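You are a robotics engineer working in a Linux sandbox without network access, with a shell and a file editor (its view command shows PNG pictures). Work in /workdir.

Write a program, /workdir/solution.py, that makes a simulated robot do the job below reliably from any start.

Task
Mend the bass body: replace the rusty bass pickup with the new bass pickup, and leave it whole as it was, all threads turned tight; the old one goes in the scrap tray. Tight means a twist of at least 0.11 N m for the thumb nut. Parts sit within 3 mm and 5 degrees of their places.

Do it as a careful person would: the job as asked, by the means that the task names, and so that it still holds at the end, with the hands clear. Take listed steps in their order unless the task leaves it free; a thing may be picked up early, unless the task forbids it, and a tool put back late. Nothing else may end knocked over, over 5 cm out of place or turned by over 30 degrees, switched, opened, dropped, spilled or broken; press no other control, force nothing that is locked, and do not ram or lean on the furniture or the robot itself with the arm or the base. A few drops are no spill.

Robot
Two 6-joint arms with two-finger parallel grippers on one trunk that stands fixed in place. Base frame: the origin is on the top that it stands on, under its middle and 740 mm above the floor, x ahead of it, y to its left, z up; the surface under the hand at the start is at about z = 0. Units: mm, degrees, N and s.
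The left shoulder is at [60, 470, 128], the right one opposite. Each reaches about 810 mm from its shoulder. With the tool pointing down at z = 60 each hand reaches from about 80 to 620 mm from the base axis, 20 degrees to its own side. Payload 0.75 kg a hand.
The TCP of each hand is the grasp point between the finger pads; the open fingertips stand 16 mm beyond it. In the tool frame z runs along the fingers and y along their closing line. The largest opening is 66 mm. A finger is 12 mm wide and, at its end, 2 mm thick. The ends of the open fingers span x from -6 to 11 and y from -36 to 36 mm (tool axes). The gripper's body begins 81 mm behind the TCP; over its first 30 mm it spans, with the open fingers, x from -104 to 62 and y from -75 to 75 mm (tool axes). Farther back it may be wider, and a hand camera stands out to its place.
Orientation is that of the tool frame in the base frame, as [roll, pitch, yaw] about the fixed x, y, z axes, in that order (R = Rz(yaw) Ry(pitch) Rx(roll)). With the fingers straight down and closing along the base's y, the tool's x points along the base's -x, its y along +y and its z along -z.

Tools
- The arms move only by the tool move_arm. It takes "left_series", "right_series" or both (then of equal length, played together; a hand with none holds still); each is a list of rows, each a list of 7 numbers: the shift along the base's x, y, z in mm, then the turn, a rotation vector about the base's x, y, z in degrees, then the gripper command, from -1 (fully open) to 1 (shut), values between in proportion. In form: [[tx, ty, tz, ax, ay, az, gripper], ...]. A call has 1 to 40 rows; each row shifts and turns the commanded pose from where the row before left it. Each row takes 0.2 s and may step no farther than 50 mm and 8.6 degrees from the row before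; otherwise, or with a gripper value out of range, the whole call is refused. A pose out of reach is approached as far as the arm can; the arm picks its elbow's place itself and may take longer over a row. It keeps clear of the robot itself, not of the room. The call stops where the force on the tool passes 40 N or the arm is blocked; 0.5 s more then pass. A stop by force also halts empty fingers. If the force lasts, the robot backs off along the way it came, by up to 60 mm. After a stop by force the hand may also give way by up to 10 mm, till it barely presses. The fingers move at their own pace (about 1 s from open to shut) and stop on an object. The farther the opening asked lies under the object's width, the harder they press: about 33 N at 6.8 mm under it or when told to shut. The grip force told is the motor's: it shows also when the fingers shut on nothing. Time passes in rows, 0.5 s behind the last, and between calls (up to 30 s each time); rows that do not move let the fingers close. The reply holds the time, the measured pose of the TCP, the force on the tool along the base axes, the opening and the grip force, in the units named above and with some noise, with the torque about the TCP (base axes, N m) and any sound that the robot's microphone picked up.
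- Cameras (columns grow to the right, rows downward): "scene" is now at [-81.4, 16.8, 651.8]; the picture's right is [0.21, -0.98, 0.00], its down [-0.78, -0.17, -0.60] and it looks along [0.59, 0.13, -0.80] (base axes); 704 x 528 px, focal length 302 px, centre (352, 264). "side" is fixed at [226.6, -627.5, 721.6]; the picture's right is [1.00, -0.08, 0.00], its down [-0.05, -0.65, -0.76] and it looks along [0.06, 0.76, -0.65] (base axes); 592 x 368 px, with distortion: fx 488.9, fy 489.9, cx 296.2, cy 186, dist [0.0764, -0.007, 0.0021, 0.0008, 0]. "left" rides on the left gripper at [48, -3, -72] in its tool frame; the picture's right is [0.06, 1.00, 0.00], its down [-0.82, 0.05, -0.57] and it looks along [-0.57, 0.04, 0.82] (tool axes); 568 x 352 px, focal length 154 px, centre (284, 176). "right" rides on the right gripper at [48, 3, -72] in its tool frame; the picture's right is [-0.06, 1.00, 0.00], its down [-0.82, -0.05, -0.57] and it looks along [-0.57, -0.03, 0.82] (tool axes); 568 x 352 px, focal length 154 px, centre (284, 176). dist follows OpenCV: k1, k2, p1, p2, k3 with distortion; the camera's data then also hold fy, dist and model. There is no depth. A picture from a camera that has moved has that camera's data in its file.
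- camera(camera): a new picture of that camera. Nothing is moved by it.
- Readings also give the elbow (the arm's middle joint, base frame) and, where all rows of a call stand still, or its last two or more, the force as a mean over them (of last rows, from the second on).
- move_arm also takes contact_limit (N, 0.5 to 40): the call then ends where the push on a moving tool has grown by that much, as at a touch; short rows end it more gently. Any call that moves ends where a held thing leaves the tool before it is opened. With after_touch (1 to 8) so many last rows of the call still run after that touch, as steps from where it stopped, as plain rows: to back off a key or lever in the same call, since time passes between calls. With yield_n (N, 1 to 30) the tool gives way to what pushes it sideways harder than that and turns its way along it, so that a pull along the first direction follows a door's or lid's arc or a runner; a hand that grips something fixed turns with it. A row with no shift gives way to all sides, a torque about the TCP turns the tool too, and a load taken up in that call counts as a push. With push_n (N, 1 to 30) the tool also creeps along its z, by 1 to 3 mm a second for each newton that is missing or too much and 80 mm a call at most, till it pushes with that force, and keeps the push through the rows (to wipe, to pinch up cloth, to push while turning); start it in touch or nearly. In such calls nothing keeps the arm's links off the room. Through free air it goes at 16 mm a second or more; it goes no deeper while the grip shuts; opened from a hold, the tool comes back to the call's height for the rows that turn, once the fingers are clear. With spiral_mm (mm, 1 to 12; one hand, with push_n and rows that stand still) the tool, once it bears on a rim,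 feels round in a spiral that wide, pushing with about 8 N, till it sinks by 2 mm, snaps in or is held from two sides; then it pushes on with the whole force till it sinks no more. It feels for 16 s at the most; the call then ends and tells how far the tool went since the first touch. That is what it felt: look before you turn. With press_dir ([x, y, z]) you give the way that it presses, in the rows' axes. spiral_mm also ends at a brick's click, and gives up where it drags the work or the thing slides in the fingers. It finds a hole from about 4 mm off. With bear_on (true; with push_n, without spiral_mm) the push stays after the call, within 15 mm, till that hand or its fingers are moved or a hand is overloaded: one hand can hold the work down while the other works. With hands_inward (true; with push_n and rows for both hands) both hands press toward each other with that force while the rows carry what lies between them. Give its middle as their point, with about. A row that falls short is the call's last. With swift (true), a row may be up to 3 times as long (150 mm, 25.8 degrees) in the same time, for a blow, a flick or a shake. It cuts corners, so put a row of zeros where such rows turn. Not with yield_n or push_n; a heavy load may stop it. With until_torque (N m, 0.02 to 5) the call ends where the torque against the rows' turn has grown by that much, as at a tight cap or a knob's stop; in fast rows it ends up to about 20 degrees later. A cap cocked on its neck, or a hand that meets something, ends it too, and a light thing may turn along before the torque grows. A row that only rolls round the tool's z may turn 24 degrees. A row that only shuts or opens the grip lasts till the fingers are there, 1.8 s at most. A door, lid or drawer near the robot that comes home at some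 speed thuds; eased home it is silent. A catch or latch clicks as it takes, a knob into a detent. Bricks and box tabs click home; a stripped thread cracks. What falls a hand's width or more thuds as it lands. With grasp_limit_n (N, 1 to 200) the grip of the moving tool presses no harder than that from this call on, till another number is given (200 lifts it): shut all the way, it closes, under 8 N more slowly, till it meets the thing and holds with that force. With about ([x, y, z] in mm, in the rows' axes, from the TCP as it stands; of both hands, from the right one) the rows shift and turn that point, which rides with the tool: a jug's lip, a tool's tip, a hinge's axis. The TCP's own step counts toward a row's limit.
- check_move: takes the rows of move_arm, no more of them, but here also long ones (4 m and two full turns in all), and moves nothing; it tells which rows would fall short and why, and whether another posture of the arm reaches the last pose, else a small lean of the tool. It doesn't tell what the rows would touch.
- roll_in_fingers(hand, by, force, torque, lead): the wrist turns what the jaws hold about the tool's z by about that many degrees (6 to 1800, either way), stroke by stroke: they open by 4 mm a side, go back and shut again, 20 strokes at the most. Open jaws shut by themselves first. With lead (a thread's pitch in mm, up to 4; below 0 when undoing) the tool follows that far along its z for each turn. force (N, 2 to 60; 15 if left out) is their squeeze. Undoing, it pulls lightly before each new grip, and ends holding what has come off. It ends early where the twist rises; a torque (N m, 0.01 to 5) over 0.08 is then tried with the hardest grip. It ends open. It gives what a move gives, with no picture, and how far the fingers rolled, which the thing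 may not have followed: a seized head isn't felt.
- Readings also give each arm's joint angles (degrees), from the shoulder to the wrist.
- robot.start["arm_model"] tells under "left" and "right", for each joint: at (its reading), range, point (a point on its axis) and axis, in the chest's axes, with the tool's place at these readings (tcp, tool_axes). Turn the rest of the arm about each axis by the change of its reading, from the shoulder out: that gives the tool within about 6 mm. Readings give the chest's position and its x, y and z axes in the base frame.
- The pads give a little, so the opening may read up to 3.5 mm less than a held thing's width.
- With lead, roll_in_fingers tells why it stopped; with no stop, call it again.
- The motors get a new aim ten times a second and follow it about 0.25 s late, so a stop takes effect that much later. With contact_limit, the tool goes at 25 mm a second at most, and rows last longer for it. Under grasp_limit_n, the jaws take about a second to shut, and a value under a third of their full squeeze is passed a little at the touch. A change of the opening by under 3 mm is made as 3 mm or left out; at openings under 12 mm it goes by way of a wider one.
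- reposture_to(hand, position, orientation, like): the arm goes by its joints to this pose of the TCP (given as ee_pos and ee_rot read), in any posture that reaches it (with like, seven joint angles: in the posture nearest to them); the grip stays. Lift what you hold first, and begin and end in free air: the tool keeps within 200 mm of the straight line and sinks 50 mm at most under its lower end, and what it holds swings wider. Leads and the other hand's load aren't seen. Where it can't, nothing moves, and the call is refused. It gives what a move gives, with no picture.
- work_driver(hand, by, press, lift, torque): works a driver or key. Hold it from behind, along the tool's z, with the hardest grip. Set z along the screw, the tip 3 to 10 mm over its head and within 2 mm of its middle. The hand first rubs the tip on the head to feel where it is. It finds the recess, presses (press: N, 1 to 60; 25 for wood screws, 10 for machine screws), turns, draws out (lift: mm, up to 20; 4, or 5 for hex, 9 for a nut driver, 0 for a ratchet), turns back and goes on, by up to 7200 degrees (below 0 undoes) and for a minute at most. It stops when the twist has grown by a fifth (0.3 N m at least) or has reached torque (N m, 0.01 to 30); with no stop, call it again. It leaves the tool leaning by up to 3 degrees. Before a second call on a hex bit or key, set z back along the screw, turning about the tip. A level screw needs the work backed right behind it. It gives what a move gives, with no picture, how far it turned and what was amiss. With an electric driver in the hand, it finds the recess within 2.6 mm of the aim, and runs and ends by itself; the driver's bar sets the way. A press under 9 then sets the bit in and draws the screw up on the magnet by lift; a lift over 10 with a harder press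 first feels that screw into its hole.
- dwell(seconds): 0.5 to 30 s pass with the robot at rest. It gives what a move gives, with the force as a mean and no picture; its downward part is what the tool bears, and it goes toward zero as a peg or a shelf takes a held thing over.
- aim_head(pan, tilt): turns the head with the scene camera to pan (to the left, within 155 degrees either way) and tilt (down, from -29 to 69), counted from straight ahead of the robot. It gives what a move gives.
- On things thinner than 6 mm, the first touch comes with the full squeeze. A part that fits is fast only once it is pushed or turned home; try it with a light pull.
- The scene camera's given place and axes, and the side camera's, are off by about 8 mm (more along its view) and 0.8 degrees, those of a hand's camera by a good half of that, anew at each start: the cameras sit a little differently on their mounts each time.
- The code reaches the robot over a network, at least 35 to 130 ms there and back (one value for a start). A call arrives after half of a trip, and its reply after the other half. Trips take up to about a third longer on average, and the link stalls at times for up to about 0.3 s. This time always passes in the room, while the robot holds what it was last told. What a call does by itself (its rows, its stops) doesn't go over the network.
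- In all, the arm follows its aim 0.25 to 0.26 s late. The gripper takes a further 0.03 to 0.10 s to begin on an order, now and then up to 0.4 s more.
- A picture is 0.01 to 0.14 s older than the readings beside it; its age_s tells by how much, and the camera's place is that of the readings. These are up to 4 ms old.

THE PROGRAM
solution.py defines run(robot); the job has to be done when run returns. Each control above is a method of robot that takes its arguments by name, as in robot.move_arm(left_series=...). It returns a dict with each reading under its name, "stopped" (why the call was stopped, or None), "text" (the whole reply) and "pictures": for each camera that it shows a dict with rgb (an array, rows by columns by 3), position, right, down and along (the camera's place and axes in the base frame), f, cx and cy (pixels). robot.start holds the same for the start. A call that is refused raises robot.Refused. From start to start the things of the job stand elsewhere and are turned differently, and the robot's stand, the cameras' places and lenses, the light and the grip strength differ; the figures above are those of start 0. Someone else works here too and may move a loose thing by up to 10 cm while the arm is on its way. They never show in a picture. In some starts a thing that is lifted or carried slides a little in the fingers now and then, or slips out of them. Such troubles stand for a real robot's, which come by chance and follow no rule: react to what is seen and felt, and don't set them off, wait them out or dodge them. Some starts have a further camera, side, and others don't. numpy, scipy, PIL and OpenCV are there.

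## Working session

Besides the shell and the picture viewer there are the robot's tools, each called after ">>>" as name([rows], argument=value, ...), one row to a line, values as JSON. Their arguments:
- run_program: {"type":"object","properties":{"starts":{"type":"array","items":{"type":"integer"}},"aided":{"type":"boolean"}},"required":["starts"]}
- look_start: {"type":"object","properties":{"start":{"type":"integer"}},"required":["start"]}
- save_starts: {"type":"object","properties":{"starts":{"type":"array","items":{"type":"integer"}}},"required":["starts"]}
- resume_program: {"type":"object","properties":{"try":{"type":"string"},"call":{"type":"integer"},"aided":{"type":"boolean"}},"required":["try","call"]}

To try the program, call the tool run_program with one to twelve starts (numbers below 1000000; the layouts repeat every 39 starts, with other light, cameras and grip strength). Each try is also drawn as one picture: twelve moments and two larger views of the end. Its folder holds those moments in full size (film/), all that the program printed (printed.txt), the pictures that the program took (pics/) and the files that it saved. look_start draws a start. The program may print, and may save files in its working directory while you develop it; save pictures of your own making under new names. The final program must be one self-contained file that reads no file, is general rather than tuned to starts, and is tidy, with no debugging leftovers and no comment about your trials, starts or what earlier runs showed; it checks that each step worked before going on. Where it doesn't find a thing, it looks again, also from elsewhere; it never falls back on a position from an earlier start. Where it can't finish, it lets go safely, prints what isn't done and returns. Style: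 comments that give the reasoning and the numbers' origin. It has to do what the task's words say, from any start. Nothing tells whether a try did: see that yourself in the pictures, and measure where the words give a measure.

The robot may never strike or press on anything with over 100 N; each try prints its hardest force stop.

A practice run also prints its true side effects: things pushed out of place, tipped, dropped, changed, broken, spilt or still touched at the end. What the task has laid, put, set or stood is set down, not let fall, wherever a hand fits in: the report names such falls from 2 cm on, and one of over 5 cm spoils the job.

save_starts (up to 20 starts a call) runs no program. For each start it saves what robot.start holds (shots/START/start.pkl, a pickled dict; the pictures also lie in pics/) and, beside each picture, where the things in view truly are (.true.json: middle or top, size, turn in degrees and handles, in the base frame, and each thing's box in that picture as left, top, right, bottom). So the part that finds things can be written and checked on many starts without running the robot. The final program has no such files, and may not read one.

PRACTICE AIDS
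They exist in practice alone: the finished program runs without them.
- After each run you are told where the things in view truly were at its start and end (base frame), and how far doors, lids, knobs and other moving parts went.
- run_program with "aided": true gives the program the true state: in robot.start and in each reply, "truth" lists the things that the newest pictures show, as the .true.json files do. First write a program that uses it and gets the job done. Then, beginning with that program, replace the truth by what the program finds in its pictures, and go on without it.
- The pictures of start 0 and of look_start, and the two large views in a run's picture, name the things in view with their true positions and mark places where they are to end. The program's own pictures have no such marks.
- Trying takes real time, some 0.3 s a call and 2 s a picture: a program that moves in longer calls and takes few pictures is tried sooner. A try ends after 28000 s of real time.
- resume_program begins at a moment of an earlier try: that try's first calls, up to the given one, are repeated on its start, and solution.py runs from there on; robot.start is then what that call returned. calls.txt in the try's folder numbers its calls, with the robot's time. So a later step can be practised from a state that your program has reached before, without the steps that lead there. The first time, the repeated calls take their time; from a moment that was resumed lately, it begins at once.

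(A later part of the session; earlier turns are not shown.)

```bash
cd /workdir; cat src/00* 2>/dev/null; cat src/10_geom.py src/20_parts.py
```

```text
"""Replace the rusty pickup of a bass body, and put the body together again.

The knob, the two thumb nuts and the pickguard come off, the pickups are changed, and all goes
back in reverse. The parts have under a millimetre of play and the hands are read some
millimetres off, so every fine move is taken from what the hand's camera sees of the body.
"""
import itertools

import cv2
import numpy as np
from scipy.interpolate import CubicSpline
from scipy.spatial.transform import Rotation as Rot

inv, norm = np.linalg.inv, np.linalg.norm


class Mishap(Exception):
    """Something went amiss that another try may mend."""


class Trouble(Exception):
    """A step cannot be done."""


# --------------------------------------------------------------------------
# Poses: 4 x 4 matrices, in mm and degrees
# --------------------------------------------------------------------------

def twist(x):
    """The pose that shifts by x[:3] and turns by the rotation vector x[3:]."""
    T = np.eye(4)
    T[:3, :3] = cv2.Rodrigues(np.radians(np.asarray(x[3:6], float)))[0]
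    T[:3, 3] = x[:3]
    return T


def at(x=0.0, y=0.0, z=0.0, yaw=0.0):
    return twist([x, y, z, 0, 0, yaw])


def apart(A, B):
    """The shift and turn, in base axes, that take pose B to pose A."""
    turn = Rot.from_matrix(A[:3, :3] @ B[:3, :3].T).as_rotvec(degrees=True)
    return np.r_[A[:3, 3] - B[:3, 3], turn]


def nudged(T, x):
    """Pose T shifted, and turned about its own origin, in base axes."""
    N = twist([0, 0, 0, *x[3:]]) @ T
    N[:3, 3] = T[:3, 3] + x[:3]
    return N


def carry(T, points):
    return np.asarray(points, float) @ T[:3, :3].T + T[:3, 3]


def yaw_of(T):
    return np.degrees(np.arctan2(T[1, 0], T[0, 0]))


def level(T, z):
    """Pose T laid flat at height z."""
    return at(*T[:2, 3], z, yaw_of(T))


def aside(A, B):
    """How far two poses lie apart, as seen from above."""
    return norm(A[:2, 3] - B[:2, 3])


def wrap(angle):
    return (angle + 180) % 360 - 180


def unit(v):
    return v / (norm(v, axis=-1, keepdims=True) + 1e-12)


DOWN = np.diag([-1.0, 1.0, -1.0, 1.0])   # fingers down, closing along y, camera toward -x


# --------------------------------------------------------------------------
# Shapes that are looked for in the pictures
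# --------------------------------------------------------------------------

def rect(x, y, dx, dy):
    return np.array([[-1, -1], [1, -1], [1, 1], [-1, 1]]) * [dx / 2, dy / 2] + [x, y]


def ring(x, y, r, n=24):
    a = np.arange(n) * 2 * np.pi / n
    return np.c_[x + r * np.cos(a), y + r * np.sin(a)]


def curve(points, n):
    """A smooth closed curve through the points, as n corners."""
    p = np.reshape(points, (-1, 2))
    p = np.vstack([p, p[:1]])
    return CubicSpline(np.linspace(0, 1, len(p)), p, bc_type="periodic")(np.arange(n) / n)


def pick(image, uv):
    """The image's values at the pixels nearest to uv."""
    col = np.clip(np.round(uv[..., 0]), 0, image.shape[1] - 1).astype(int)
    row = np.clip(np.round(uv[..., 1]), 0, image.shape[0] - 1).astype(int)
    return image[row, col]


class Prism:
    """An anticlockwise polygon drawn up from z0 to z1 and grown by `rounded` all round.

    `step` is the mix of red, green and blue that rises across its outline going outward (zeros:
    any change; None: the prism only hides things). Without `foot`, the lower edge isn't used.
    """

    def __init__(self, corners, z0, z1, step, rounded=0.0, foot=True, hides=True, spacing=3.0, holes=()):
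        self.corners = np.asarray(corners, float)
        self.z0, self.z1, self.step = z0, z1, step
        self.rounded, self.foot, self.hides, self.spacing = rounded, foot, hides, spacing
        # The distance from the polygon, in cells of half a millimetre.
        self.origin = self.corners.min(0) - 20
        cells = [np.int32(np.round((p - self.origin) * 2)) for p in (self.corners, *holes)]
        plan = np.ones(cells[0].max(0)[::-1] + 40, np.uint8)
        cv2.fillPoly(plan, cells[:1], 0)
        cv2.fillPoly(plan, cells[1:], 1)
        self.plan = cv2.distanceTransform(plan, cv2.DIST_L2, 5) / 2
        self.sides = np.roll(self.corners, -1, 0) - self.corners
        count = np.maximum(1, np.round(norm(self.sides, axis=1) / spacing)).astype(int)
        side_of = np.repeat(np.arange(len(count)), count)
        along = np.concatenate([(np.arange(n) + 0.5) / n for n in count])
        marks = self.corners[side_of] + along[:, None] * self.sides[side_of]
        solid = self.distance(marks) < 1 - rounded
        self.marks, self.side_of = marks[solid], side_of[solid]

    def distance(self, points):
        return pick(self.plan, (points[..., :2] - self.origin) * 2) - self.rounded

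    def outline(self, eye):
        """Points and tangents of the outline as seen from `eye`, which is above the prism."""
        to_eye = eye[:2] - self.corners
        facing = self.sides[:, 1] * to_eye[:, 0] - self.sides[:, 0] * to_eye[:, 1] > 0
        low = facing[self.side_of]
        keep = ~low | self.foot
        points = [np.c_[self.marks, np.where(low, self.z0, self.z1)][keep]]
        tangents = [np.c_[unit(self.sides)[self.side_of], np.zeros(len(low))][keep]]
        n = int((self.z1 - self.z0) / self.spacing)
        for i in np.flatnonzero(facing != np.roll(facing, 1)) if n else ():
            z = self.z0 + (np.arange(n) + 0.5) / n * (self.z1 - self.z0)
            points.append(np.c_[np.tile(self.corners[i], (n, 1)), z])
            tangents.append(np.tile([0, 0, -1.0 if facing[i] else 1.0], (n, 1)))
        points, tangents = np.vstack(points), np.vstack(tangents)
        return points + self.rounded * unit(np.cross(tangents, eye - points)), tangents

    def covers(self, eye, points, margin=1.5):
        """Which points lie behind this prism, or nearly so, as seen from `eye`."""
        hidden = np.zeros(points.shape[:-1], bool)
        way = eye - points
        for z in np.linspace(self.z0, self.z1 + self.rounded, 2 + int((self.z1 - self.z0) / 3)):
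            t = (z - points[..., 2]) / np.maximum(way[..., 2], 1e-3)
            near = self.distance(points + t[..., None] * way) < margin
            hidden |= near & (z > points[..., 2] + 0.5) & (t < 1)
        return hidden


class Sign:
    """A part's top, `z` above its underside, as a pattern to be searched for over a wide area.

    `tone` mixes the logarithms of red, green and blue, which makes it proof against the light's
    strength and colour. `patches` are polygons with their tone, amid a `margin` of tone 0.
    The pattern repeats after a turn of `period` degrees and is drawn in cells of `cell` mm.
    """

    def __init__(self, tone, z, patches, margin, period, cell):
        self.tone, self.z, self.cell = np.float32(tone), z, cell
        self.radius = norm(patches[0][0], axis=1).max()
        half, self.patterns = int((self.radius + margin) / cell) + 1, []
        for yaw in np.arange(0, period, 7.5):
            tones, area = np.zeros((2, 8 * half + 4, 8 * half + 4), np.float32)   # four times as fine
            for corners, value in patches:
                cells = np.int32(np.round(corners @ at(yaw=yaw)[:2, :2].T * 4 / cell + 4 * half + 1.5))
                cv2.fillPoly(tones, [cells], value)
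                cv2.fillPoly(area, [cells], 1)
                cv2.polylines(area, [cells], True, 1, int(8 * margin / cell) + 1)
            tones, area = (cv2.resize(a, None, fx=0.25, fy=0.25, interpolation=cv2.INTER_AREA)
                           for a in (tones, area))
            self.patterns.append((yaw, tones, area / area.sum()))

# --------------------------------------------------------------------------
# The parts. Their sizes are measured on hand-camera pictures from many sides.
# The body's frame lies on the table, midway between the pickups, y toward the
# bridge. Every other part's frame lies in the middle of its underside.
# --------------------------------------------------------------------------

DARK, BRIGHT, ANY = [1 / 3] * 3, [-1 / 3] * 3, [0, 0, 0]
TEAL, ON_TEAL, BRASS, RED = [0.8, -0.8, 0], [-1, 0, 0], [-0.3, 0, 1], [-0.5, 1, 0]

BODY_TOP, CAVITY_FLOOR, GUARD_THICK = 40.0, 28.0, 2.5
GUARD_TOP = BODY_TOP + GUARD_THICK
CAVITIES = [(0, 40), (0, -40)]
STUDS = [(68.1, 81.1), (-72.0, -77.2)]
SHAFT = (-82.1, 73.0)
REST = (66.1, -3.0)             # the thumb rest on the pickguard, its only handle
STUD_TOP, SHAFT_TOP, PICKUP_TOP = 50.0, 56.0, 55.0
THREAD_TOP, PITCH = 47.6, 0.8   # a nut slips this far down its stud before the thread begins
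POCKET, POCKET_FLOOR = (0, -130), 28.0      # where the neck would sit
TRAY_FLOOR = 4.0

BODY_LINE = [
    -42.3, 174.4, -68.0, 165.7, -92.1, 153.2, -112.1, 135.9, -123.9, 112.6, -126.1, 85.6,
    -124.1, 59.6, -117.1, 34.5, -107.4, 12.4, -102.4, -6.4, -101.2, -27.5, -102.6, -53.4,
    -106.1, -76.6, -109.1, -94.1, -106.4, -108.0, -99.6, -119.2, -89.4, -126.3, -73.9, -120.8,
    -55.5, -118.1, -38.8, -122.0, -20.9, -119.0, 0.9, -123.5, 24.4, -125.6, 43.4, -129.3,
    57.3, -136.2, 70.0, -146.3, 83.1, -156.4, 90.9, -162.8, 94.3, -163.6, 102.2, -158.8,
    107.8, -149.1, 111.2, -133.1, 109.0, -111.4, 105.1, -89.5, 98.7, -67.7, 92.3, -43.3,
    92.5, -15.3, 98.1, 13.6, 106.7, 40.7, 118.0, 63.7, 126.0, 85.3, 126.4, 109.2,
    120.0, 132.9, 109.3, 150.2, 95.8, 161.4, 77.7, 169.4, 53.8, 174.5, 29.7, 177.6,
    8.7, 179.0, -15.3, 178.5]
GUARD_LINE = [
    -106.6, 56.2, -103.9, 42.8, -101.2, 29.3, -97.6, 16.2, -93.4, 3.1, -90.1, -10.4,
    -89.1, -24.3, -90.1, -38.1, -91.4, -51.8, -91.4, -65.4, -90.3, -79.0, -87.3, -92.3,
    -77.0, -101.5, -63.3, -102.8, -49.8, -101.8, -37.0, -96.9, -23.6, -94.3, -9.9, -94.5,
    3.9, -94.3, 17.6, -94.5, 31.1, -95.8, 39.2, -106.8, 50.4, -115.3, 63.3, -120.6,
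    77.2, -117.9, 84.0, -104.7, 86.0, -91.0, 86.8, -77.2, 85.8, -63.5, 83.5, -49.9,
    81.4, -36.4, 80.6, -22.8, 81.2, -9.2, 82.5, 4.2, 84.0, 17.6, 85.2, 31.2,
    86.4, 44.9, 88.2, 58.5, 88.3, 72.3, 84.1, 85.1, 75.2, 94.0, 63.9, 99.7,
    50.6, 101.7, 36.8, 100.6, 23.4, 97.8, 9.9, 95.3, -3.6, 94.6, -16.9, 95.9,
    -30.2, 98.2, -43.8, 100.5, -57.6, 101.4, -70.9, 100.0, -83.7, 96.3, -95.6, 90.1,
    -103.8, 81.5, -107.5, 69.7]


def dot(corners, z, step):
    """A flat mark that hides nothing."""
    return Prism(corners, z, z, step, hides=False)


WINDOWS = [rect(*c, 76, 36) for c in CAVITIES]
BODY = [Prism(curve(BODY_LINE, 200), 5.8, 34.4, TEAL, rounded=5.6, spacing=9, holes=[rect(*POCKET, 71, 73)]),
        Prism(rect(0, 142.4, 71.7, 50), 41.5, 42.1, ON_TEAL),                   # bridge plate
        Prism(rect(0, 165, 72, 6), 42, 55, None),                               # its back wall
        Prism(rect(0, 134, 68, 12), 42, 51, None),                              # its saddles
        Prism(ring(-88.1, 127.0, 7.7, 6), 42, 42, ON_TEAL),                     # jack
        dot(ring(-88.1, 127.0, 2.9, 10), 42, DARK)] + [dot(rect(*c, 93.6, 35.6), BODY_TOP, DARK) for c in CAVITIES]
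GUARD = [Prism(curve(GUARD_LINE, 224), GUARD_THICK, GUARD_THICK, ON_TEAL, spacing=9, holes=WINDOWS),
         Prism(rect(*REST, 11, 54.7), 3.4, 16.4, DARK)] + [dot(w, GUARD_THICK, DARK) for w in WINDOWS]
PICKUP = [Prism(rect(0, 0, 70.2, 30.2), 2, 23.8, DARK, rounded=2, foot=False),  # cover
          Prism(rect(0, 0, 92, 34), 0, 11.3, DARK)]                             # flange
POLES = [dot(ring(x, 0, 4.85, 10), 26.9, BRIGHT) for x in (-27, -9, 9, 27)]
NUT = [Prism(ring(0, 0, 9.55), 0.3, 10.5, BRASS), dot(ring(0, 0, 2.5, 10), 11, [0.5, 0.5, 0])]
KNOB = [Prism(ring(0, 0, 10.5), 0.4, 18.4, ANY), dot(ring(0, 0, 10.2), 18.4, ANY)]
TRAY = [Prism(rect(0, 0, 108, 128), 1, 24, RED, spacing=6, hides=False)]

GREY = [1 / 3] * 3
BASS_SIGN = Sign([-1, 1.5, -0.5], 35, [(curve(BODY_LINE, 80), 1), (curve(GUARD_LINE, 80), 0.2)], 25, 360, 6)
GUARD_SIGN = Sign(GREY, GUARD_THICK, [(curve(GUARD_LINE, 80), 1), (rect(*REST, 11, 55), -1)]
                  + [(w, 0) for w in WINDOWS], 15, 360, 4)
TRAY_SIGN = Sign([1, -1, 0], 18, [(rect(0, 0, 110, 130), 1)], 20, 180, 4)
NEW_SIGN = Sign(GREY, 26.5, [(rect(0, 0, 74, 34), -1)] + [(p.corners, 0.3) for p in POLES], 2, 180, 2)
OLD_SIGN = Sign(GREY, 20, [(rect(0, 0, 80, 34), -1)], 10, 180, 2)
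NUT_SIGN = Sign([0.5, 0.5, -1], 9, [(ring(0, 0, 10), 1)], 6, 1, 1.5)
KNOB_SIGN = Sign([1, -1, 0], 19, [(ring(0, 0, 10.5), 1)], 6, 1, 1.5)

# Straight edges of one finger in the tool frame, y counted from the jaw's face;
# the other finger is its mirror image. The last figure is the number of marks.
FINGER_EDGES = [
    (18.52, 24.40, -35.32, 8.69, 2.82, 14.34, 16), (4.95, -0.14, 15.96, -1.74, -0.22, 15.59, 6),
    (-2.34, 0.07, 13.59, -25.03, 6.33, -49.11, 16), (6.87, 5.14, -28.67, 9.39, 6.16, -41.05, 6),
    (9.67, 6.18, -42.96, 16.88, 7.14, -50.70, 6), (15.18, 7.55, -55.65, 4.17, 7.45, -55.64, 6)]
FINGER_SHADE = [(6.5, 0, 16.5), (-3.4, 0, 16), (-26, 6.6, -52), (-26, 8, -70), (22, 60, -62),
                (23, 60, -42), (23, 30, -42), (18.5, 24.4, -35.3)]
TIP = 16.0                      # the fingertips beyond the TCP
WIDEST = 66.0


class Thing:
    """A part, with its pose in the frame of what bears it: the table (None), a part or an arm.

    The fingertips take it at `hold`, in its own frame, and the jaws then read `width`.
    A `seated` part is in its place on the body; any other may have been moved since it was seen.
    """

    def __init__(self, name, prisms, sign, hold=None, width=0.0):
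        self.name, self.prisms, self.sign, self.hold, self.width = name, prisms, sign, hold, width
        self.height = max(p.z1 + p.rounded for p in prisms)
        self.round = len(sign.patterns) == 1
        self.on, self.local, self.seated = None, None, False

    @property
    def pose(self):
        return self.local if self.on is None else self.on.pose @ self.local

    def put(self, pose, on, seated=False):
        self.on, self.seated = on, seated
        self.local = pose if on is None else inv(on.pose) @ pose
```

```bash
cd /workdir; cat src/30_vision.py
```

```text
# --------------------------------------------------------------------------
# Seeing: outlines of known shapes are fitted to the edges in a picture
# --------------------------------------------------------------------------

class Picture:
    def __init__(self, data):
        self.rgb = np.asarray(data["rgb"], np.float32)
        self.f, self.centre = data["f"], np.array([data["cx"], data["cy"]]) - 0.5
        self.pose = at(*data["position"])
        axes = np.array([data["right"], data["down"], data["along"]]).T
        self.pose[:3, :3] = Rot.from_matrix(axes).as_matrix()
        self.masked = np.zeros(self.rgb.shape[:2], np.uint8)
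        self.sure = False       # whether the bass in it has told the camera's pose

    def project(self, points):
        p = carry(inv(self.pose), points)
        return p[..., :2] / np.maximum(p[..., 2:], 0.5) * self.f + self.centre

    def shows(self, uv):
        size = np.array(self.masked.shape[::-1])
        return (uv > 3).all(-1) & (uv < size - 4).all(-1) & (pick(self.masked, uv) == 0)

    def marks(self, points, tangents):
        """Where outline points fall in the picture, and which way is outward there."""
        uv = self.project(points)
        along = unit(self.project(points + 0.05 * tangents) - uv)
        return uv, along[..., ::-1] * [-1, 1]

    def edges(self, uv, outward, steps, reach):
        """How far outward of each mark its edge lies (px), and how strong that edge is."""
        s = np.arange(-reach - 1.5, reach + 1.51, 0.5)
        profile = 0
        for aside in (-1, 0, 1):
            grid = (uv + aside * outward[:, ::-1] * [1, -1])[:, None] + s[:, None] * outward[:, None]
            profile = profile + cv2.remap(self.rgb, grid.astype(np.float32), None, cv2.INTER_CUBIC,
                                          borderMode=cv2.BORDER_REPLICATE) / 3
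        slope = (profile[:, 4:] + profile[:, 3:-1] - profile[:, 1:-3] - profile[:, :-4]) / 2
        rise = rises(slope, steps[:, None])
        before, here, after, s = rise[:, :-2], rise[:, 1:-1], rise[:, 2:], s[3:-3]
        merit = np.sqrt(np.maximum(here, 0)) * ((here >= before) & (here > after))
        best = np.arange(len(uv)), (merit * np.exp(-0.5 * (s / reach) ** 2)).argmax(1)
        a, b, c, found = before[best], here[best], after[best], merit[best] > 0
        return s[best[1]] + found * 0.25 * (a - c) / np.minimum(a - 2 * b + c, -1e-6), b * found

    def fit(self, outline, pivot, sigma, reaches):
        """The motion of an outline about `pivot` that lays it on the picture's edges.

        `outline(motion)` gives the points, tangents and steps in view after a motion; `sigma` says
        how far each of the six parts of the motion may be expected to go. Returns the motion and,
        for each mark, whether it then lies on an edge.
        """
        x, hits, back = np.zeros(6), np.zeros(0, bool), inv(pivot)
        stiff = 1 / np.maximum(sigma, 1e-3) ** 2
        for reach in reaches:
            motion = pivot @ twist(x) @ back
            points, tangents, steps = outline(motion)
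            if len(points) < 6:
                return motion, np.zeros(0, bool)
            uv, outward = self.marks(points, tangents)
            offset, strength = self.edges(uv, outward, steps, reach)
            local = carry(back @ inv(motion), points)
            # Grain makes edges of up to some 6 levels; from 25 on an edge is sure.
            trust = np.clip((strength - 6) / 19, 0, 1)

            def miss(x):
                return ((self.project(carry(pivot @ twist(x), local)) - uv) * outward).sum(1) - offset

            slopes = np.array([(miss(x + 0.01 * e) - miss(x)) * 100 for e in np.eye(6)]).T
            for scale in np.array([0.8, 0.5, 0.3, 0.25]) * reach:
                r = miss(x)
                w = trust / (1 + (r / scale) ** 2) ** 2 / (0.15 * reach) ** 2
                x = x - np.linalg.solve(slopes.T * w @ slopes + np.diag(stiff),
                                        slopes.T @ (w * r) + stiff * x)
            hits = (np.abs(miss(x)) < 0.9) & (strength > 9)
        return pivot @ twist(x) @ back, hits

    def outline(self, things, others, motion):
        """The marks of `things` after `motion` that neither they nor `others` hide."""
        solids = [(t, p, motion @ t.pose) for t in things for p in t.prisms]
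        screens = solids + [(t, p, t.pose) for t in others if t not in things for p in t.prisms]
        screens = [(t, p, inv(T)) for t, p, T in screens if p.hides]
        eye, found = self.pose[:3, 3], []
        for thing, prism, T in solids:
            if prism.step is None:
                continue
            points, tangents = prism.outline(carry(inv(T), eye))
            points, tangents = carry(T, points), tangents @ T[:3, :3].T
            seen = self.shows(self.project(points))
            for owner, screen, back in screens:
                if screen is not prism and seen.any():
                    seen &= ~screen.covers(carry(back, eye), carry(back, points))
            found.append(np.c_[points, tangents, np.tile(prism.step, (len(seen), 1))][seen])
        return np.hsplit(np.vstack(found), 3)

    def fit_things(self, things, others, pivot, sigma, reaches):
        return self.fit(lambda motion: self.outline(things, others, motion), pivot, sigma, reaches)

    def merits(self, points, tangents, steps, blur):
        """A rough measure of how well each of many sets of marks lies on edges."""
        soft = cv2.GaussianBlur(self.rgb, (0, 0), blur)
        uv, outward = self.marks(points, tangents)
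        rise = rises(pick(soft, uv + 1.5 * blur * outward) - pick(soft, uv - 1.5 * blur * outward), steps)
        return (np.clip(rise, -50, 50) * self.shows(uv)).mean(-1)

    def from_above(self, centre, z, half, cell):
        """The plane at height z around `centre`: its points, their colours and which are seen."""
        ticks = np.arange(-half, half + cell, cell)
        x, y = np.meshgrid(centre[0] + ticks, centre[1] + ticks)
        points = np.dstack([x, y, np.full_like(x, z)])
        uv = self.project(points)
        return points, cv2.remap(self.rgb, uv.astype(np.float32), None, cv2.INTER_LINEAR), self.shows(uv)

    def search(self, sign, centre, floor, half, screens=()):
        """The four likeliest poses of a part that lies on `floor` near `centre`, with their scores."""
        points, colours, seen = self.from_above(centre, floor + sign.z, half + sign.radius, sign.cell)
        for thing in screens:
            back = inv(thing.pose)
            for prism in thing.prisms:
                if prism.hides:
                    seen &= ~prism.covers(carry(back, self.pose[:3, 3]), carry(back, points), 3)
        seen = np.float32(seen)
        tones, scores = np.log(np.maximum(colours, 0) + 10) @ sign.tone * seen, []
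        for _, pattern, area in sign.patterns:
            sums = [cv2.filter2D(image, -1, kernel * area, borderType=cv2.BORDER_CONSTANT) for image, kernel in (
                (seen, 1), (seen, pattern), (seen, pattern ** 2), (tones, 1), (tones ** 2, 1), (tones, pattern))]
            p, pp, t, tt, pt = sums[1:] / np.maximum(sums[0], 0.01)
            # The correlation over what is seen. It is damped where little is seen, and where the
            # tone varies by less than light and shade make it.
            spreads = (np.abs(pp - p * p) + 0.02) * (np.abs(tt - t * t) + 0.15 ** 2)
            scores.append((pt - p * t) / np.sqrt(spreads) * np.clip(sums[0] / 0.6, 0, 1))
        best, turn, found = np.max(scores, 0), np.argmax(scores, 0), []
        for _ in range(4):
            cell = np.unravel_index(best.argmax(), best.shape)
            found.append((best[cell], at(*points[cell][:2], floor, sign.patterns[turn[cell]][0])))
            best[norm(points - points[cell], axis=2) < sign.radius] = -1
        return found


def rises(change, steps):
    return np.where(np.any(steps, -1), (change * steps).sum(-1), np.sqrt((change ** 2).mean(-1)))


def share(hits):
    return hits.mean() if len(hits) else 0.0


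def find_mount(picture, tool, gap):
    """Where a hand's camera sits in the tool frame, by the fingers in its picture; None if unsure.

    The mount is off by up to a centimetre, which is several times the play of the parts.
    """
    points, tangents = [], []
    for side, (*ends, n) in itertools.product((1, -1), FINGER_EDGES):
        a, b = (np.reshape(ends, (2, 3)) + [0, gap / 2, 0]) * [1, side, 1]
        points.append(np.linspace(a, b, n))
        tangents.append(np.tile(unit(b - a) * side, (n, 1)))
    points, tangents = carry(tool, np.vstack(points)), np.vstack(tangents) @ tool[:3, :3].T
    steps, shift = np.tile(DARK, (len(points), 1)), np.zeros(3)
    for pitch, n, blur in ((2.5, 6, 4.0), (1.0, 3, 2.0), (0.4, 2, 1.0)):
        shifts = shift + pitch * np.array(list(itertools.product(range(-n, n + 1), repeat=3)))
        shift = shifts[picture.merits(points + shifts[:, None], tangents, steps, blur).argmax()]
    # A black shape looks 0.3 px thinner than it is, as the brightness scale isn't linear.
    to_eye = picture.pose[:3, 3] - points - shift
    points = points + shift + (0.3 / picture.f * (to_eye @ picture.pose[:3, 2])[:, None]
                               * unit(np.cross(tangents, to_eye)))
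    motion, hits = picture.fit(lambda M: (carry(M, points), tangents @ M[:3, :3].T, steps),
                               picture.pose, [3, 3, 3, 0.4, 0.4, 0.4], (4, 3, 2, 2))
    return inv(motion @ at(*shift) @ tool) @ picture.pose if share(hits) > 0.8 else None
```

```bash
cd /workdir; cat src/40_arm.py src/50_cell.py
```

```text
# --------------------------------------------------------------------------
# An arm: what it reads, where it truly is, and how to bring it somewhere
# --------------------------------------------------------------------------

JOINTS = [0, 1, 3, 4, 5, 6]     # the third of the seven listed joints doesn't move
# Measured by stepping the arm to and fro, in degrees from shoulder to wrist: how far a joint's
# aim must lead before friction lets it go. Each joint also wanders by about WANDER.
STICK = np.array([0.15, 0.7, 0.2, 0.05, 0.08, 0.1])
WANDER = 0.2
GIVE = np.array([0.19] * 3 + [0.8] * 3)   # degrees a joint yields to 1 N m
SHOULDER, ELBOW, ROLL = 1, 2, 5


class Arm:
    def __init__(self, cell, name):
        self.cell, self.name = cell, name
        start = cell.robot.start
        model, chest = start["arm_model"][name], at(*start["chest position"])
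        chest[:3, :3] = np.transpose(start["chest axes"])
        self.q0, self.limits = np.array(model["at"])[JOINTS], np.array(model["range"])[JOINTS]
        self.points = carry(chest, np.array(model["point"])[JOINTS])
        self.axes = unit(np.array(model["axis"])[JOINTS] @ chest[:3, :3].T)
        tool = at(*model["tcp"])
        tool[:3, :3] = Rot.from_matrix(np.transpose(model["tool_axes"])).as_matrix()
        self.tool0 = chest @ tool
        self.shoulder = self.points[1]
        self.offsets = np.zeros(6)      # true joint angles minus read ones
        self.rest_error = np.zeros(6)   # what the last picture showed beyond these offsets
        self.sag = np.zeros(6)          # a joint's aim minus its angle, friction aside
        self.side = np.zeros(6)         # the way that each joint last went
        self.fresh = True               # the sag is yet to be learnt
        self.opening, self.mount, self.has_looked = WIDEST, None, False
        self.take(start)
        self.handed = np.sign(self.slopes[5, ROLL])
        self.aim = DOWN.copy()          # the commanded pose, which the rows step on from
        self.aim[:3, 3] = self.read[:3, 3]

    def forward(self, q):
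        """The tool's pose at these joint angles, and its change per degree of each joint."""
        T, axes, points = np.eye(4), [], []
        for axis, point, angle in zip(self.axes, self.points, q - self.q0):
            axes.append(T[:3, :3] @ axis)
            points.append(carry(T, point))
            turn = twist([0, 0, 0, *(axis * angle)])
            turn[:3, 3] = point - turn[:3, :3] @ point
            T = T @ turn
        T = T @ self.tool0
        return T, np.vstack([np.radians(np.cross(axes, T[:3, 3] - points)).T, np.transpose(axes)])

    def inverse(self, pose, q):
        for _ in range(40):
            T, slopes = self.forward(q)
            step = np.linalg.solve(slopes.T @ slopes + 1e-3 * np.eye(6), slopes.T @ apart(pose, T))
            q = q + step / max(1.0, np.abs(step).max() / 15)
            q[:ROLL] = np.clip(q[:ROLL], *self.limits[:ROLL].T)
            if np.abs(step).max() < 1e-3:
                break
        q[ROLL] = wrap(q[ROLL])
        return q

    def take(self, reply):
        """Take in the readings of a reply."""
        self.read = at(*reply[self.name + "_ee_pos"])
        self.read[:3, :3] = Rot.from_euler("xyz", reply[self.name + "_ee_rot"], degrees=True).as_matrix()
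        # The pose is read more finely than the joint angles are.
        self.q = self.inverse(self.read, np.array(reply[self.name + "_joint angles"])[JOINTS])
        self.gap = reply[self.name + "_finger_gap"]
        self.force = np.array(reply[self.name + "_ft_force"])
        self.torque = reply[self.name + "_wrist_torque"][2]
        self.reckon()

    def reckon(self):
        self.modelled, self.slopes = self.forward(self.q + self.offsets)
        self.pose = nudged(self.modelled, self.rest_error)

    def joints_for(self, target):
        """The joint readings at which the tool truly is at `target`."""
        return self.inverse(nudged(target, -self.rest_error), self.q + self.offsets) - self.offsets

    def reaches(self, target):
        """A nearly straight arm can't correct its height, so 22 degrees of elbow are kept."""
        q = self.joints_for(target)
        miss = apart(nudged(self.forward(q + self.offsets)[0], self.rest_error), target)
        return norm(miss) < 0.5 and q[ELBOW] > 22 and abs(q[ROLL]) < 170

    def leaned(self, target, axis=None):
        """`target`, with the fingers leaning outward about their tips as far as the reach needs."""
        best = np.cross(unit((target[:3, 3] - self.shoulder) * [1, 1, 0]), [0, 0, 1])
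        axis = best if axis is None else axis * np.sign(axis @ best)
        for lean in range(0, 46, 3):
            pose = nudged(target @ at(z=TIP), np.r_[0, 0, 0, lean * axis]) @ at(z=-TIP)
            if self.reaches(pose):
                return pose
        return target

    def play(self, path, **options):
        """Play a row for each aim in `path`; returns whether a stop that `options` ask for ended it."""
        grip = float(np.clip(1 - 2 * self.opening / WIDEST, -1, 1))
        for first in range(0, len(path), 40):
            aims = [self.aim] + path[first:first + 40]
            rows = [[*map(float, apart(b, a)), grip] for a, b in zip(aims, aims[1:])]
            reply = self.cell.call("move_arm", **{self.name + "_series": rows}, **options)
            self.aim = aims[-1]
            if "commanded pose is now" in reply["text"]:
                self.aim, self.sag, self.fresh = self.read, np.zeros(6), True
            if self.load and self.gap < self.load.width - 5:
                thing = self.load
                thing.put(self.cell.landing(thing), None)
                raise Mishap(f"the {thing.name} slipped out of the fingers")
            if reply["stopped"]:
                if not options:
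                    raise Mishap(f"the {self.name} arm {reply['stopped']}")
                return True
        return False

    def line(self, start, end, pace):
        """Aims along a straight line, `pace` mm apart, with the wrist kept off its roll stops."""
        roll = self.inverse(end, self.q)[ROLL] - self.inverse(start, self.q)[ROLL]
        roll *= np.sign(self.slopes[3:, ROLL] @ self.pose[:3, 2])
        way = apart(end @ at(yaw=-roll), start)
        turn = norm(way[3:] + roll * start[:3, 2])
        n = int(max(norm(way[:3]) / pace, turn / min(7.5, pace / 2))) + 1
        return [nudged(start, way * s) @ at(yaw=roll * s) for s in np.arange(1, n + 1) / n]

    def move(self, q, side, pace):
        """Bring the joints to the readings q in free air, each from its `side`, and learn their sag."""
        aim = self.forward(q + self.sag + STICK * side)[0]
        self.play(self.line(self.aim, aim, pace) + [aim] * 2)
        # Once the sag is known, half of a miss is taken up; the other half is as likely the wander.
        self.sag = np.clip(self.sag + (1 if self.fresh else 0.5) * (q - self.q), -4, 4)
        self.side, self.fresh = side, False

    def go(self, target, pace=25.0):
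        if not self.reaches(target):
            raise Mishap(f"the {self.name} arm doesn't reach {target[:3, 3].round()}")
        q = self.joints_for(target)
        self.move(q, np.where(np.abs(q - self.q) > WANDER, np.sign(q - self.q), self.side), pace)

    def rise(self, height, pace=8.0):
        self.go(self.leaned(at(z=height) @ self.pose), pace)

    def aim_at(self, aim, pace=2.0, **options):
        return self.play(self.line(self.aim, aim, pace) + [aim] * 2, **options)

    def dip(self, depth):
        """Lower the tool by the shoulder alone, which keeps it steadiest sideways."""
        q = self.inverse(self.aim, self.q)
        q[SHOULDER] += -depth / self.slopes[2, SHOULDER] + STICK[SHOULDER] * (1 - self.side[SHOULDER])
        self.side[SHOULDER] = 1
        self.aim_at(self.forward(q)[0])

    def before_dip(self, target, depth):
        """The pose from which a dip of `depth` ends at `target`."""
        return nudged(target, self.slopes[:, SHOULDER] * depth / self.slopes[2, SHOULDER])

    def bear(self, force, **options):
        """Press straight down with this force (pull, below 0); a free tool goes about 1 mm for 1 N."""
        torques = -force * np.degrees(self.slopes[2]) / 1000
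        self.side = np.sign(torques.round(1))
        return self.aim_at(self.forward(self.q + self.sag + STICK * self.side + GIVE * torques)[0], 3, **options)

    def feel(self):
        """Let the robot feel round for the hole; 3 mm is twice what the hand misses its aim by."""
        if not self.play([self.aim] * 3, push_n=6, spiral_mm=3, press_dir=[0, 0, -1]):
            # The search has left the aim somewhere unknown. A touch sets it to the measured pose.
            self.aim = self.read
            self.aim_at(at(z=-10) @ self.aim, contact_limit=1.5)

    def slopes_at(self, about):
        slopes = self.slopes.copy()
        slopes[:3] += np.radians(np.cross(slopes[3:].T, self.pose[:3, 2] * about)).T
        return slopes

    @property
    def wound(self):
        """The wrist's roll, counted anticlockwise as seen from above (the arms are mirror images)."""
        return self.q[ROLL] * self.handed

    def roll(self, by, pace=22.0, **options):
        """Turn the wrist alone, anticlockwise as seen from above."""
        n = int(abs(by) / pace) + 1
        path = [self.aim @ at(yaw=-by * s) for s in np.arange(1, n + 1) / n]
        return self.play(path + path[-1:], **options)

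    def miss(self, target, about=TIP):
        return apart(target @ at(z=about), self.pose @ at(z=about))

    def settle(self, target, sideways=1.0, upward=1.5, lean=2.0, turn=1.5, about=TIP):
        """Edge the tool to within these bounds of `target`, taken at `about` mm along the fingers.

        The shoulder sticks the most, so it is left where it is, at the cost of a little lean.
        """
        for _ in range(12):
            error = self.miss(target, about)
            if norm(error[:2]) < sideways and abs(error[2]) < upward and norm(error[3:5]) < lean and abs(error[5]) < turn:
                return True
            slopes = self.slopes_at(about)
            weight = 1 / np.array([sideways, sideways, upward, lean, lean, turn])
            free = np.arange(6) != SHOULDER
            step = np.zeros(6)
            step[free] = np.linalg.lstsq(slopes[:, free] * weight[:, None], error * weight, rcond=None)[0]
            if np.abs((error - slopes @ step) * weight).max() > 0.7:
                step = np.linalg.solve(slopes, error)
            side = np.where(np.abs(step) > 0.04, np.sign(step), self.side) * (step != 0)
            self.move(self.q + step, side, 4)
        return False

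    def jaws(self, opening):
        rows = 3 + int(abs(self.gap - opening) / 12)    # 66 mm take a second, and start late
        self.opening = opening
        self.play([self.aim] * rows)

    @property
    def load(self):
        return next((thing for thing in self.cell.things if thing.on is self), None)

    @property
    def tips(self):
        """The fingertips' height."""
        return (self.pose @ at(z=TIP))[2, 3]

    def picture(self):
        picture = self.cell.picture(self.name)
        picture.pose = self.pose @ self.mount
        for side in (1, -1):
            shade = (np.array(FINGER_SHADE) + [0, self.gap / 2, 0]) * [1, side, 1]
            cv2.fillPoly(picture.masked, [picture.project(carry(self.pose, shade)).round().astype(np.int32)], 1)
        picture.masked = cv2.dilate(picture.masked, np.ones((5, 5), np.uint8))
        return picture



# --------------------------------------------------------------------------
# The cell: where the arms and the things are, as far as the pictures tell
# --------------------------------------------------------------------------

class Cell:
    def __init__(self, robot):
        self.robot, self.heard = robot, ""
        self.body = Thing("bass body", BODY, BASS_SIGN)
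        self.tray = Thing("scrap tray", TRAY, TRAY_SIGN)
        # The fingertips stay 2 to 5 mm above whatever a part stands on or in.
        self.guard = Thing("pickguard", GUARD, GUARD_SIGN, at(*REST, 5, 90), 11)
        self.knob = Thing("volume knob", KNOB, KNOB_SIGN, at(z=5), 20)
        self.nuts = [Thing("thumb nut", NUT, NUT_SIGN, at(z=4), 17) for _ in STUDS]
        self.old = Thing("rusty pickup", PICKUP, OLD_SIGN, at(z=16), 33)
        self.good = Thing("sound pickup", PICKUP + POLES, NEW_SIGN, at(z=16), 33)
        self.new = Thing("new pickup", PICKUP + POLES, NEW_SIGN, at(z=16), 33)
        self.all = [self.body, self.tray, self.guard, self.knob, *self.nuts, self.old, self.good, self.new]
        self.arms = self.left, self.right = Arm(self, "left"), Arm(self, "right")
        # The variances of both arms' joint offsets (degrees), and of the body's x, y and yaw.
        self.doubt = np.diag(np.r_[[1.2, 1, 1.5, 3, 2, 4] * 2, 12, 12, 4] ** 2.0)

    @property
    def things(self):
        """The things that have been found."""
        return [thing for thing in self.all if thing.local is not None]

    def call(self, control, **arguments):
        reply = getattr(self.robot, control)(**arguments)
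        self.heard += " ".join(line for line in reply["text"].splitlines() if line.startswith("heard"))
        for arm in self.arms:
            arm.take(reply)
        return reply

    def picture(self, camera):
        return Picture(self.robot.camera(camera=camera)["pictures"][camera])

    def ground(self, pose):
        """What lies under a pose, and its height there."""
        def within(thing, xy, size):
            return (np.abs(carry(inv(thing.pose), pose[:3, 3])[:2] - xy) < np.divide(size, 2)).all()

        def over(thing):
            return thing.prisms[0].distance(carry(inv(thing.pose), pose[:3, 3])) <= 0

        if within(self.body, POCKET, (60, 62)):
            return self.body, POCKET_FLOOR
        if over(self.body):
            return self.body, GUARD_TOP if self.guard.seated and over(self.guard) else BODY_TOP
        if self.tray in self.things and within(self.tray, (0, 0), (104, 124)):
            return self.tray, TRAY_FLOOR
        return None, 0.0

    def landing(self, thing):
        return level(thing.pose, self.ground(thing.pose)[1])

    def look(self, arm):
        """Take a picture with a hand's camera, and learn from the bass in it where that hand is."""
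        picture = arm.picture()
        fixed = [self.body] + [thing for thing in self.things if thing.seated and thing.on is self.body]

        def fits(sigma, reaches):
            motion, hits = picture.fit_things(fixed, self.things, picture.pose @ inv(arm.mount), sigma, reaches)
            if share(hits) > 0.55 and hits.sum() > 50:
                self.learn(arm, inv(motion) @ picture.pose @ inv(arm.mount))
            return share(hits) > 0.55 and hits.sum() > 50, len(hits)

        picture.sure, in_view = fits([3, 3, 3, 1, 1, 1], (6, 4, 2, 2)) if arm.has_looked else (False, np.inf)
        if not picture.sure and in_view > 100 and aside(arm.pose, self.body.pose) < 200:
            # Much of the bass should show and doesn't: it has been moved, or the hand is read far off.
            rough = [8, 8, 8, 3, 3, 4], (20, 14, 9, 6, 4, 2, 2)
            if arm.has_looked:
                self.doubt[12:, 12:] += np.diag([20, 20, 5]) ** 2
            picture.sure = fits(*rough)[0]
            if not picture.sure:
                pose = picture.search(BASS_SIGN, self.body.pose[:2, 3], 0, 130)[0][1]
                picture.pose = self.body.pose @ inv(pose) @ picture.pose
                picture.sure = fits(*rough)[0]
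        picture.pose = arm.pose @ arm.mount
        return picture

    def learn(self, arm, seen):
        """Share out how far a hand is seen from where it was reckoned (a Kalman filter).

        The joint offsets explain a hand's error to about 1.5 mm and 0.4 degrees. What is left
        over is kept too, since it holds as long as the hand stays nearby.
        """
        on_body, first = inv(self.body.pose) @ seen, 6 * self.arms.index(arm)
        x, y = seen[:2, 3] - self.body.pose[:2, 3]
        H = np.zeros((6, 15))
        H[:, first:first + 6] = arm.slopes
        H[[0, 1, 0, 1, 5], [12, 13, 14, 14, 14]] = -1, -1, y, -x, -1
        self.doubt += np.diag(np.r_[[0.02] * 12, 0.5, 0.5, 0.15] ** 2)     # the body slides as it is worked on
        gain = self.doubt @ H.T @ inv(H @ self.doubt @ H.T + np.diag([1.5, 1.5, 2, 0.5, 0.5, 0.3]) ** 2)
        change = gain @ apart(seen, arm.modelled)
        self.doubt -= gain @ H @ self.doubt
        self.body.local = nudged(self.body.pose, [*change[12:14], 0, 0, 0, change[14]])
        for each, part in zip(self.arms, (change[:6], change[6:12])):
            each.offsets += part
            each.reckon()
        arm.rest_error, arm.has_looked = apart(self.body.pose @ on_body, arm.modelled), True
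        arm.reckon()

    def refit(self, thing, picture):
        """Correct a thing's pose by its outline; False, and no change, if it isn't there."""
        if thing.on in self.arms:
            # Between the jaws it can only slide, and swing about their closing line.
            pivot = thing.on.pose @ at(z=TIP)
            sigma = [1.5, 0.5, 1.5, 0, 0, 0] if thing.round else [4, 0.5, 3, 1, 5, 0.7]
        else:
            # Small round parts tell nothing of their depth. For the others, height and tilt take up
            # the camera's error.
            pivot = thing.pose
            sigma = [4, 4, 0.3, 0, 0, 0] if thing.round else [5, 5, 3, 1.5, 1.5, 5]
        motion, hits = picture.fit_things([thing], self.things, pivot, sigma, (8, 5, 3, 2, 2))
        found = share(hits) > 0.55 and hits.sum() > 12
        if found:
            thing.put(motion @ thing.pose, thing.on, thing.seated)
        return found

    def candidates(self, thing, picture, centre, half):
        """Poses in which `thing` may lie within `half` of `centre`, the likeliest first."""
        held = [arm.load for arm in self.arms if arm.load]
        others = [t for t in self.things if t not in (thing, self.body, self.guard, self.tray, *held)]
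        found = []
        for floor in (0.0,) if thing is self.tray else (0.0, POCKET_FLOOR, BODY_TOP):
            for score, pose in picture.search(thing.sign, centre, floor, half, held):
                height = 0.0 if thing is self.tray else self.ground(pose)[1]
                # The true parts score 0.5 to 0.9, in the scene camera's coarse pictures from 0.4.
                if score > 0.4 and abs(height - floor) < 5 and all(aside(pose, t.pose) > 18 for t in others):
                    found.append((score, level(pose, height)))
        return [pose for _, pose in sorted(found, key=lambda item: -item[0])]

    def spot(self, thing, picture, centre, half=130):
        """Search a hand's picture for a loose thing, and take the first place where its outline fits."""
        before = thing.on, thing.local
        for pose in self.candidates(thing, picture, centre, half)[:3]:
            thing.put(pose, None if thing is self.tray else self.ground(pose)[0])
            if self.refit(thing, picture):
                return True
        thing.on, thing.local = before
        return False
```

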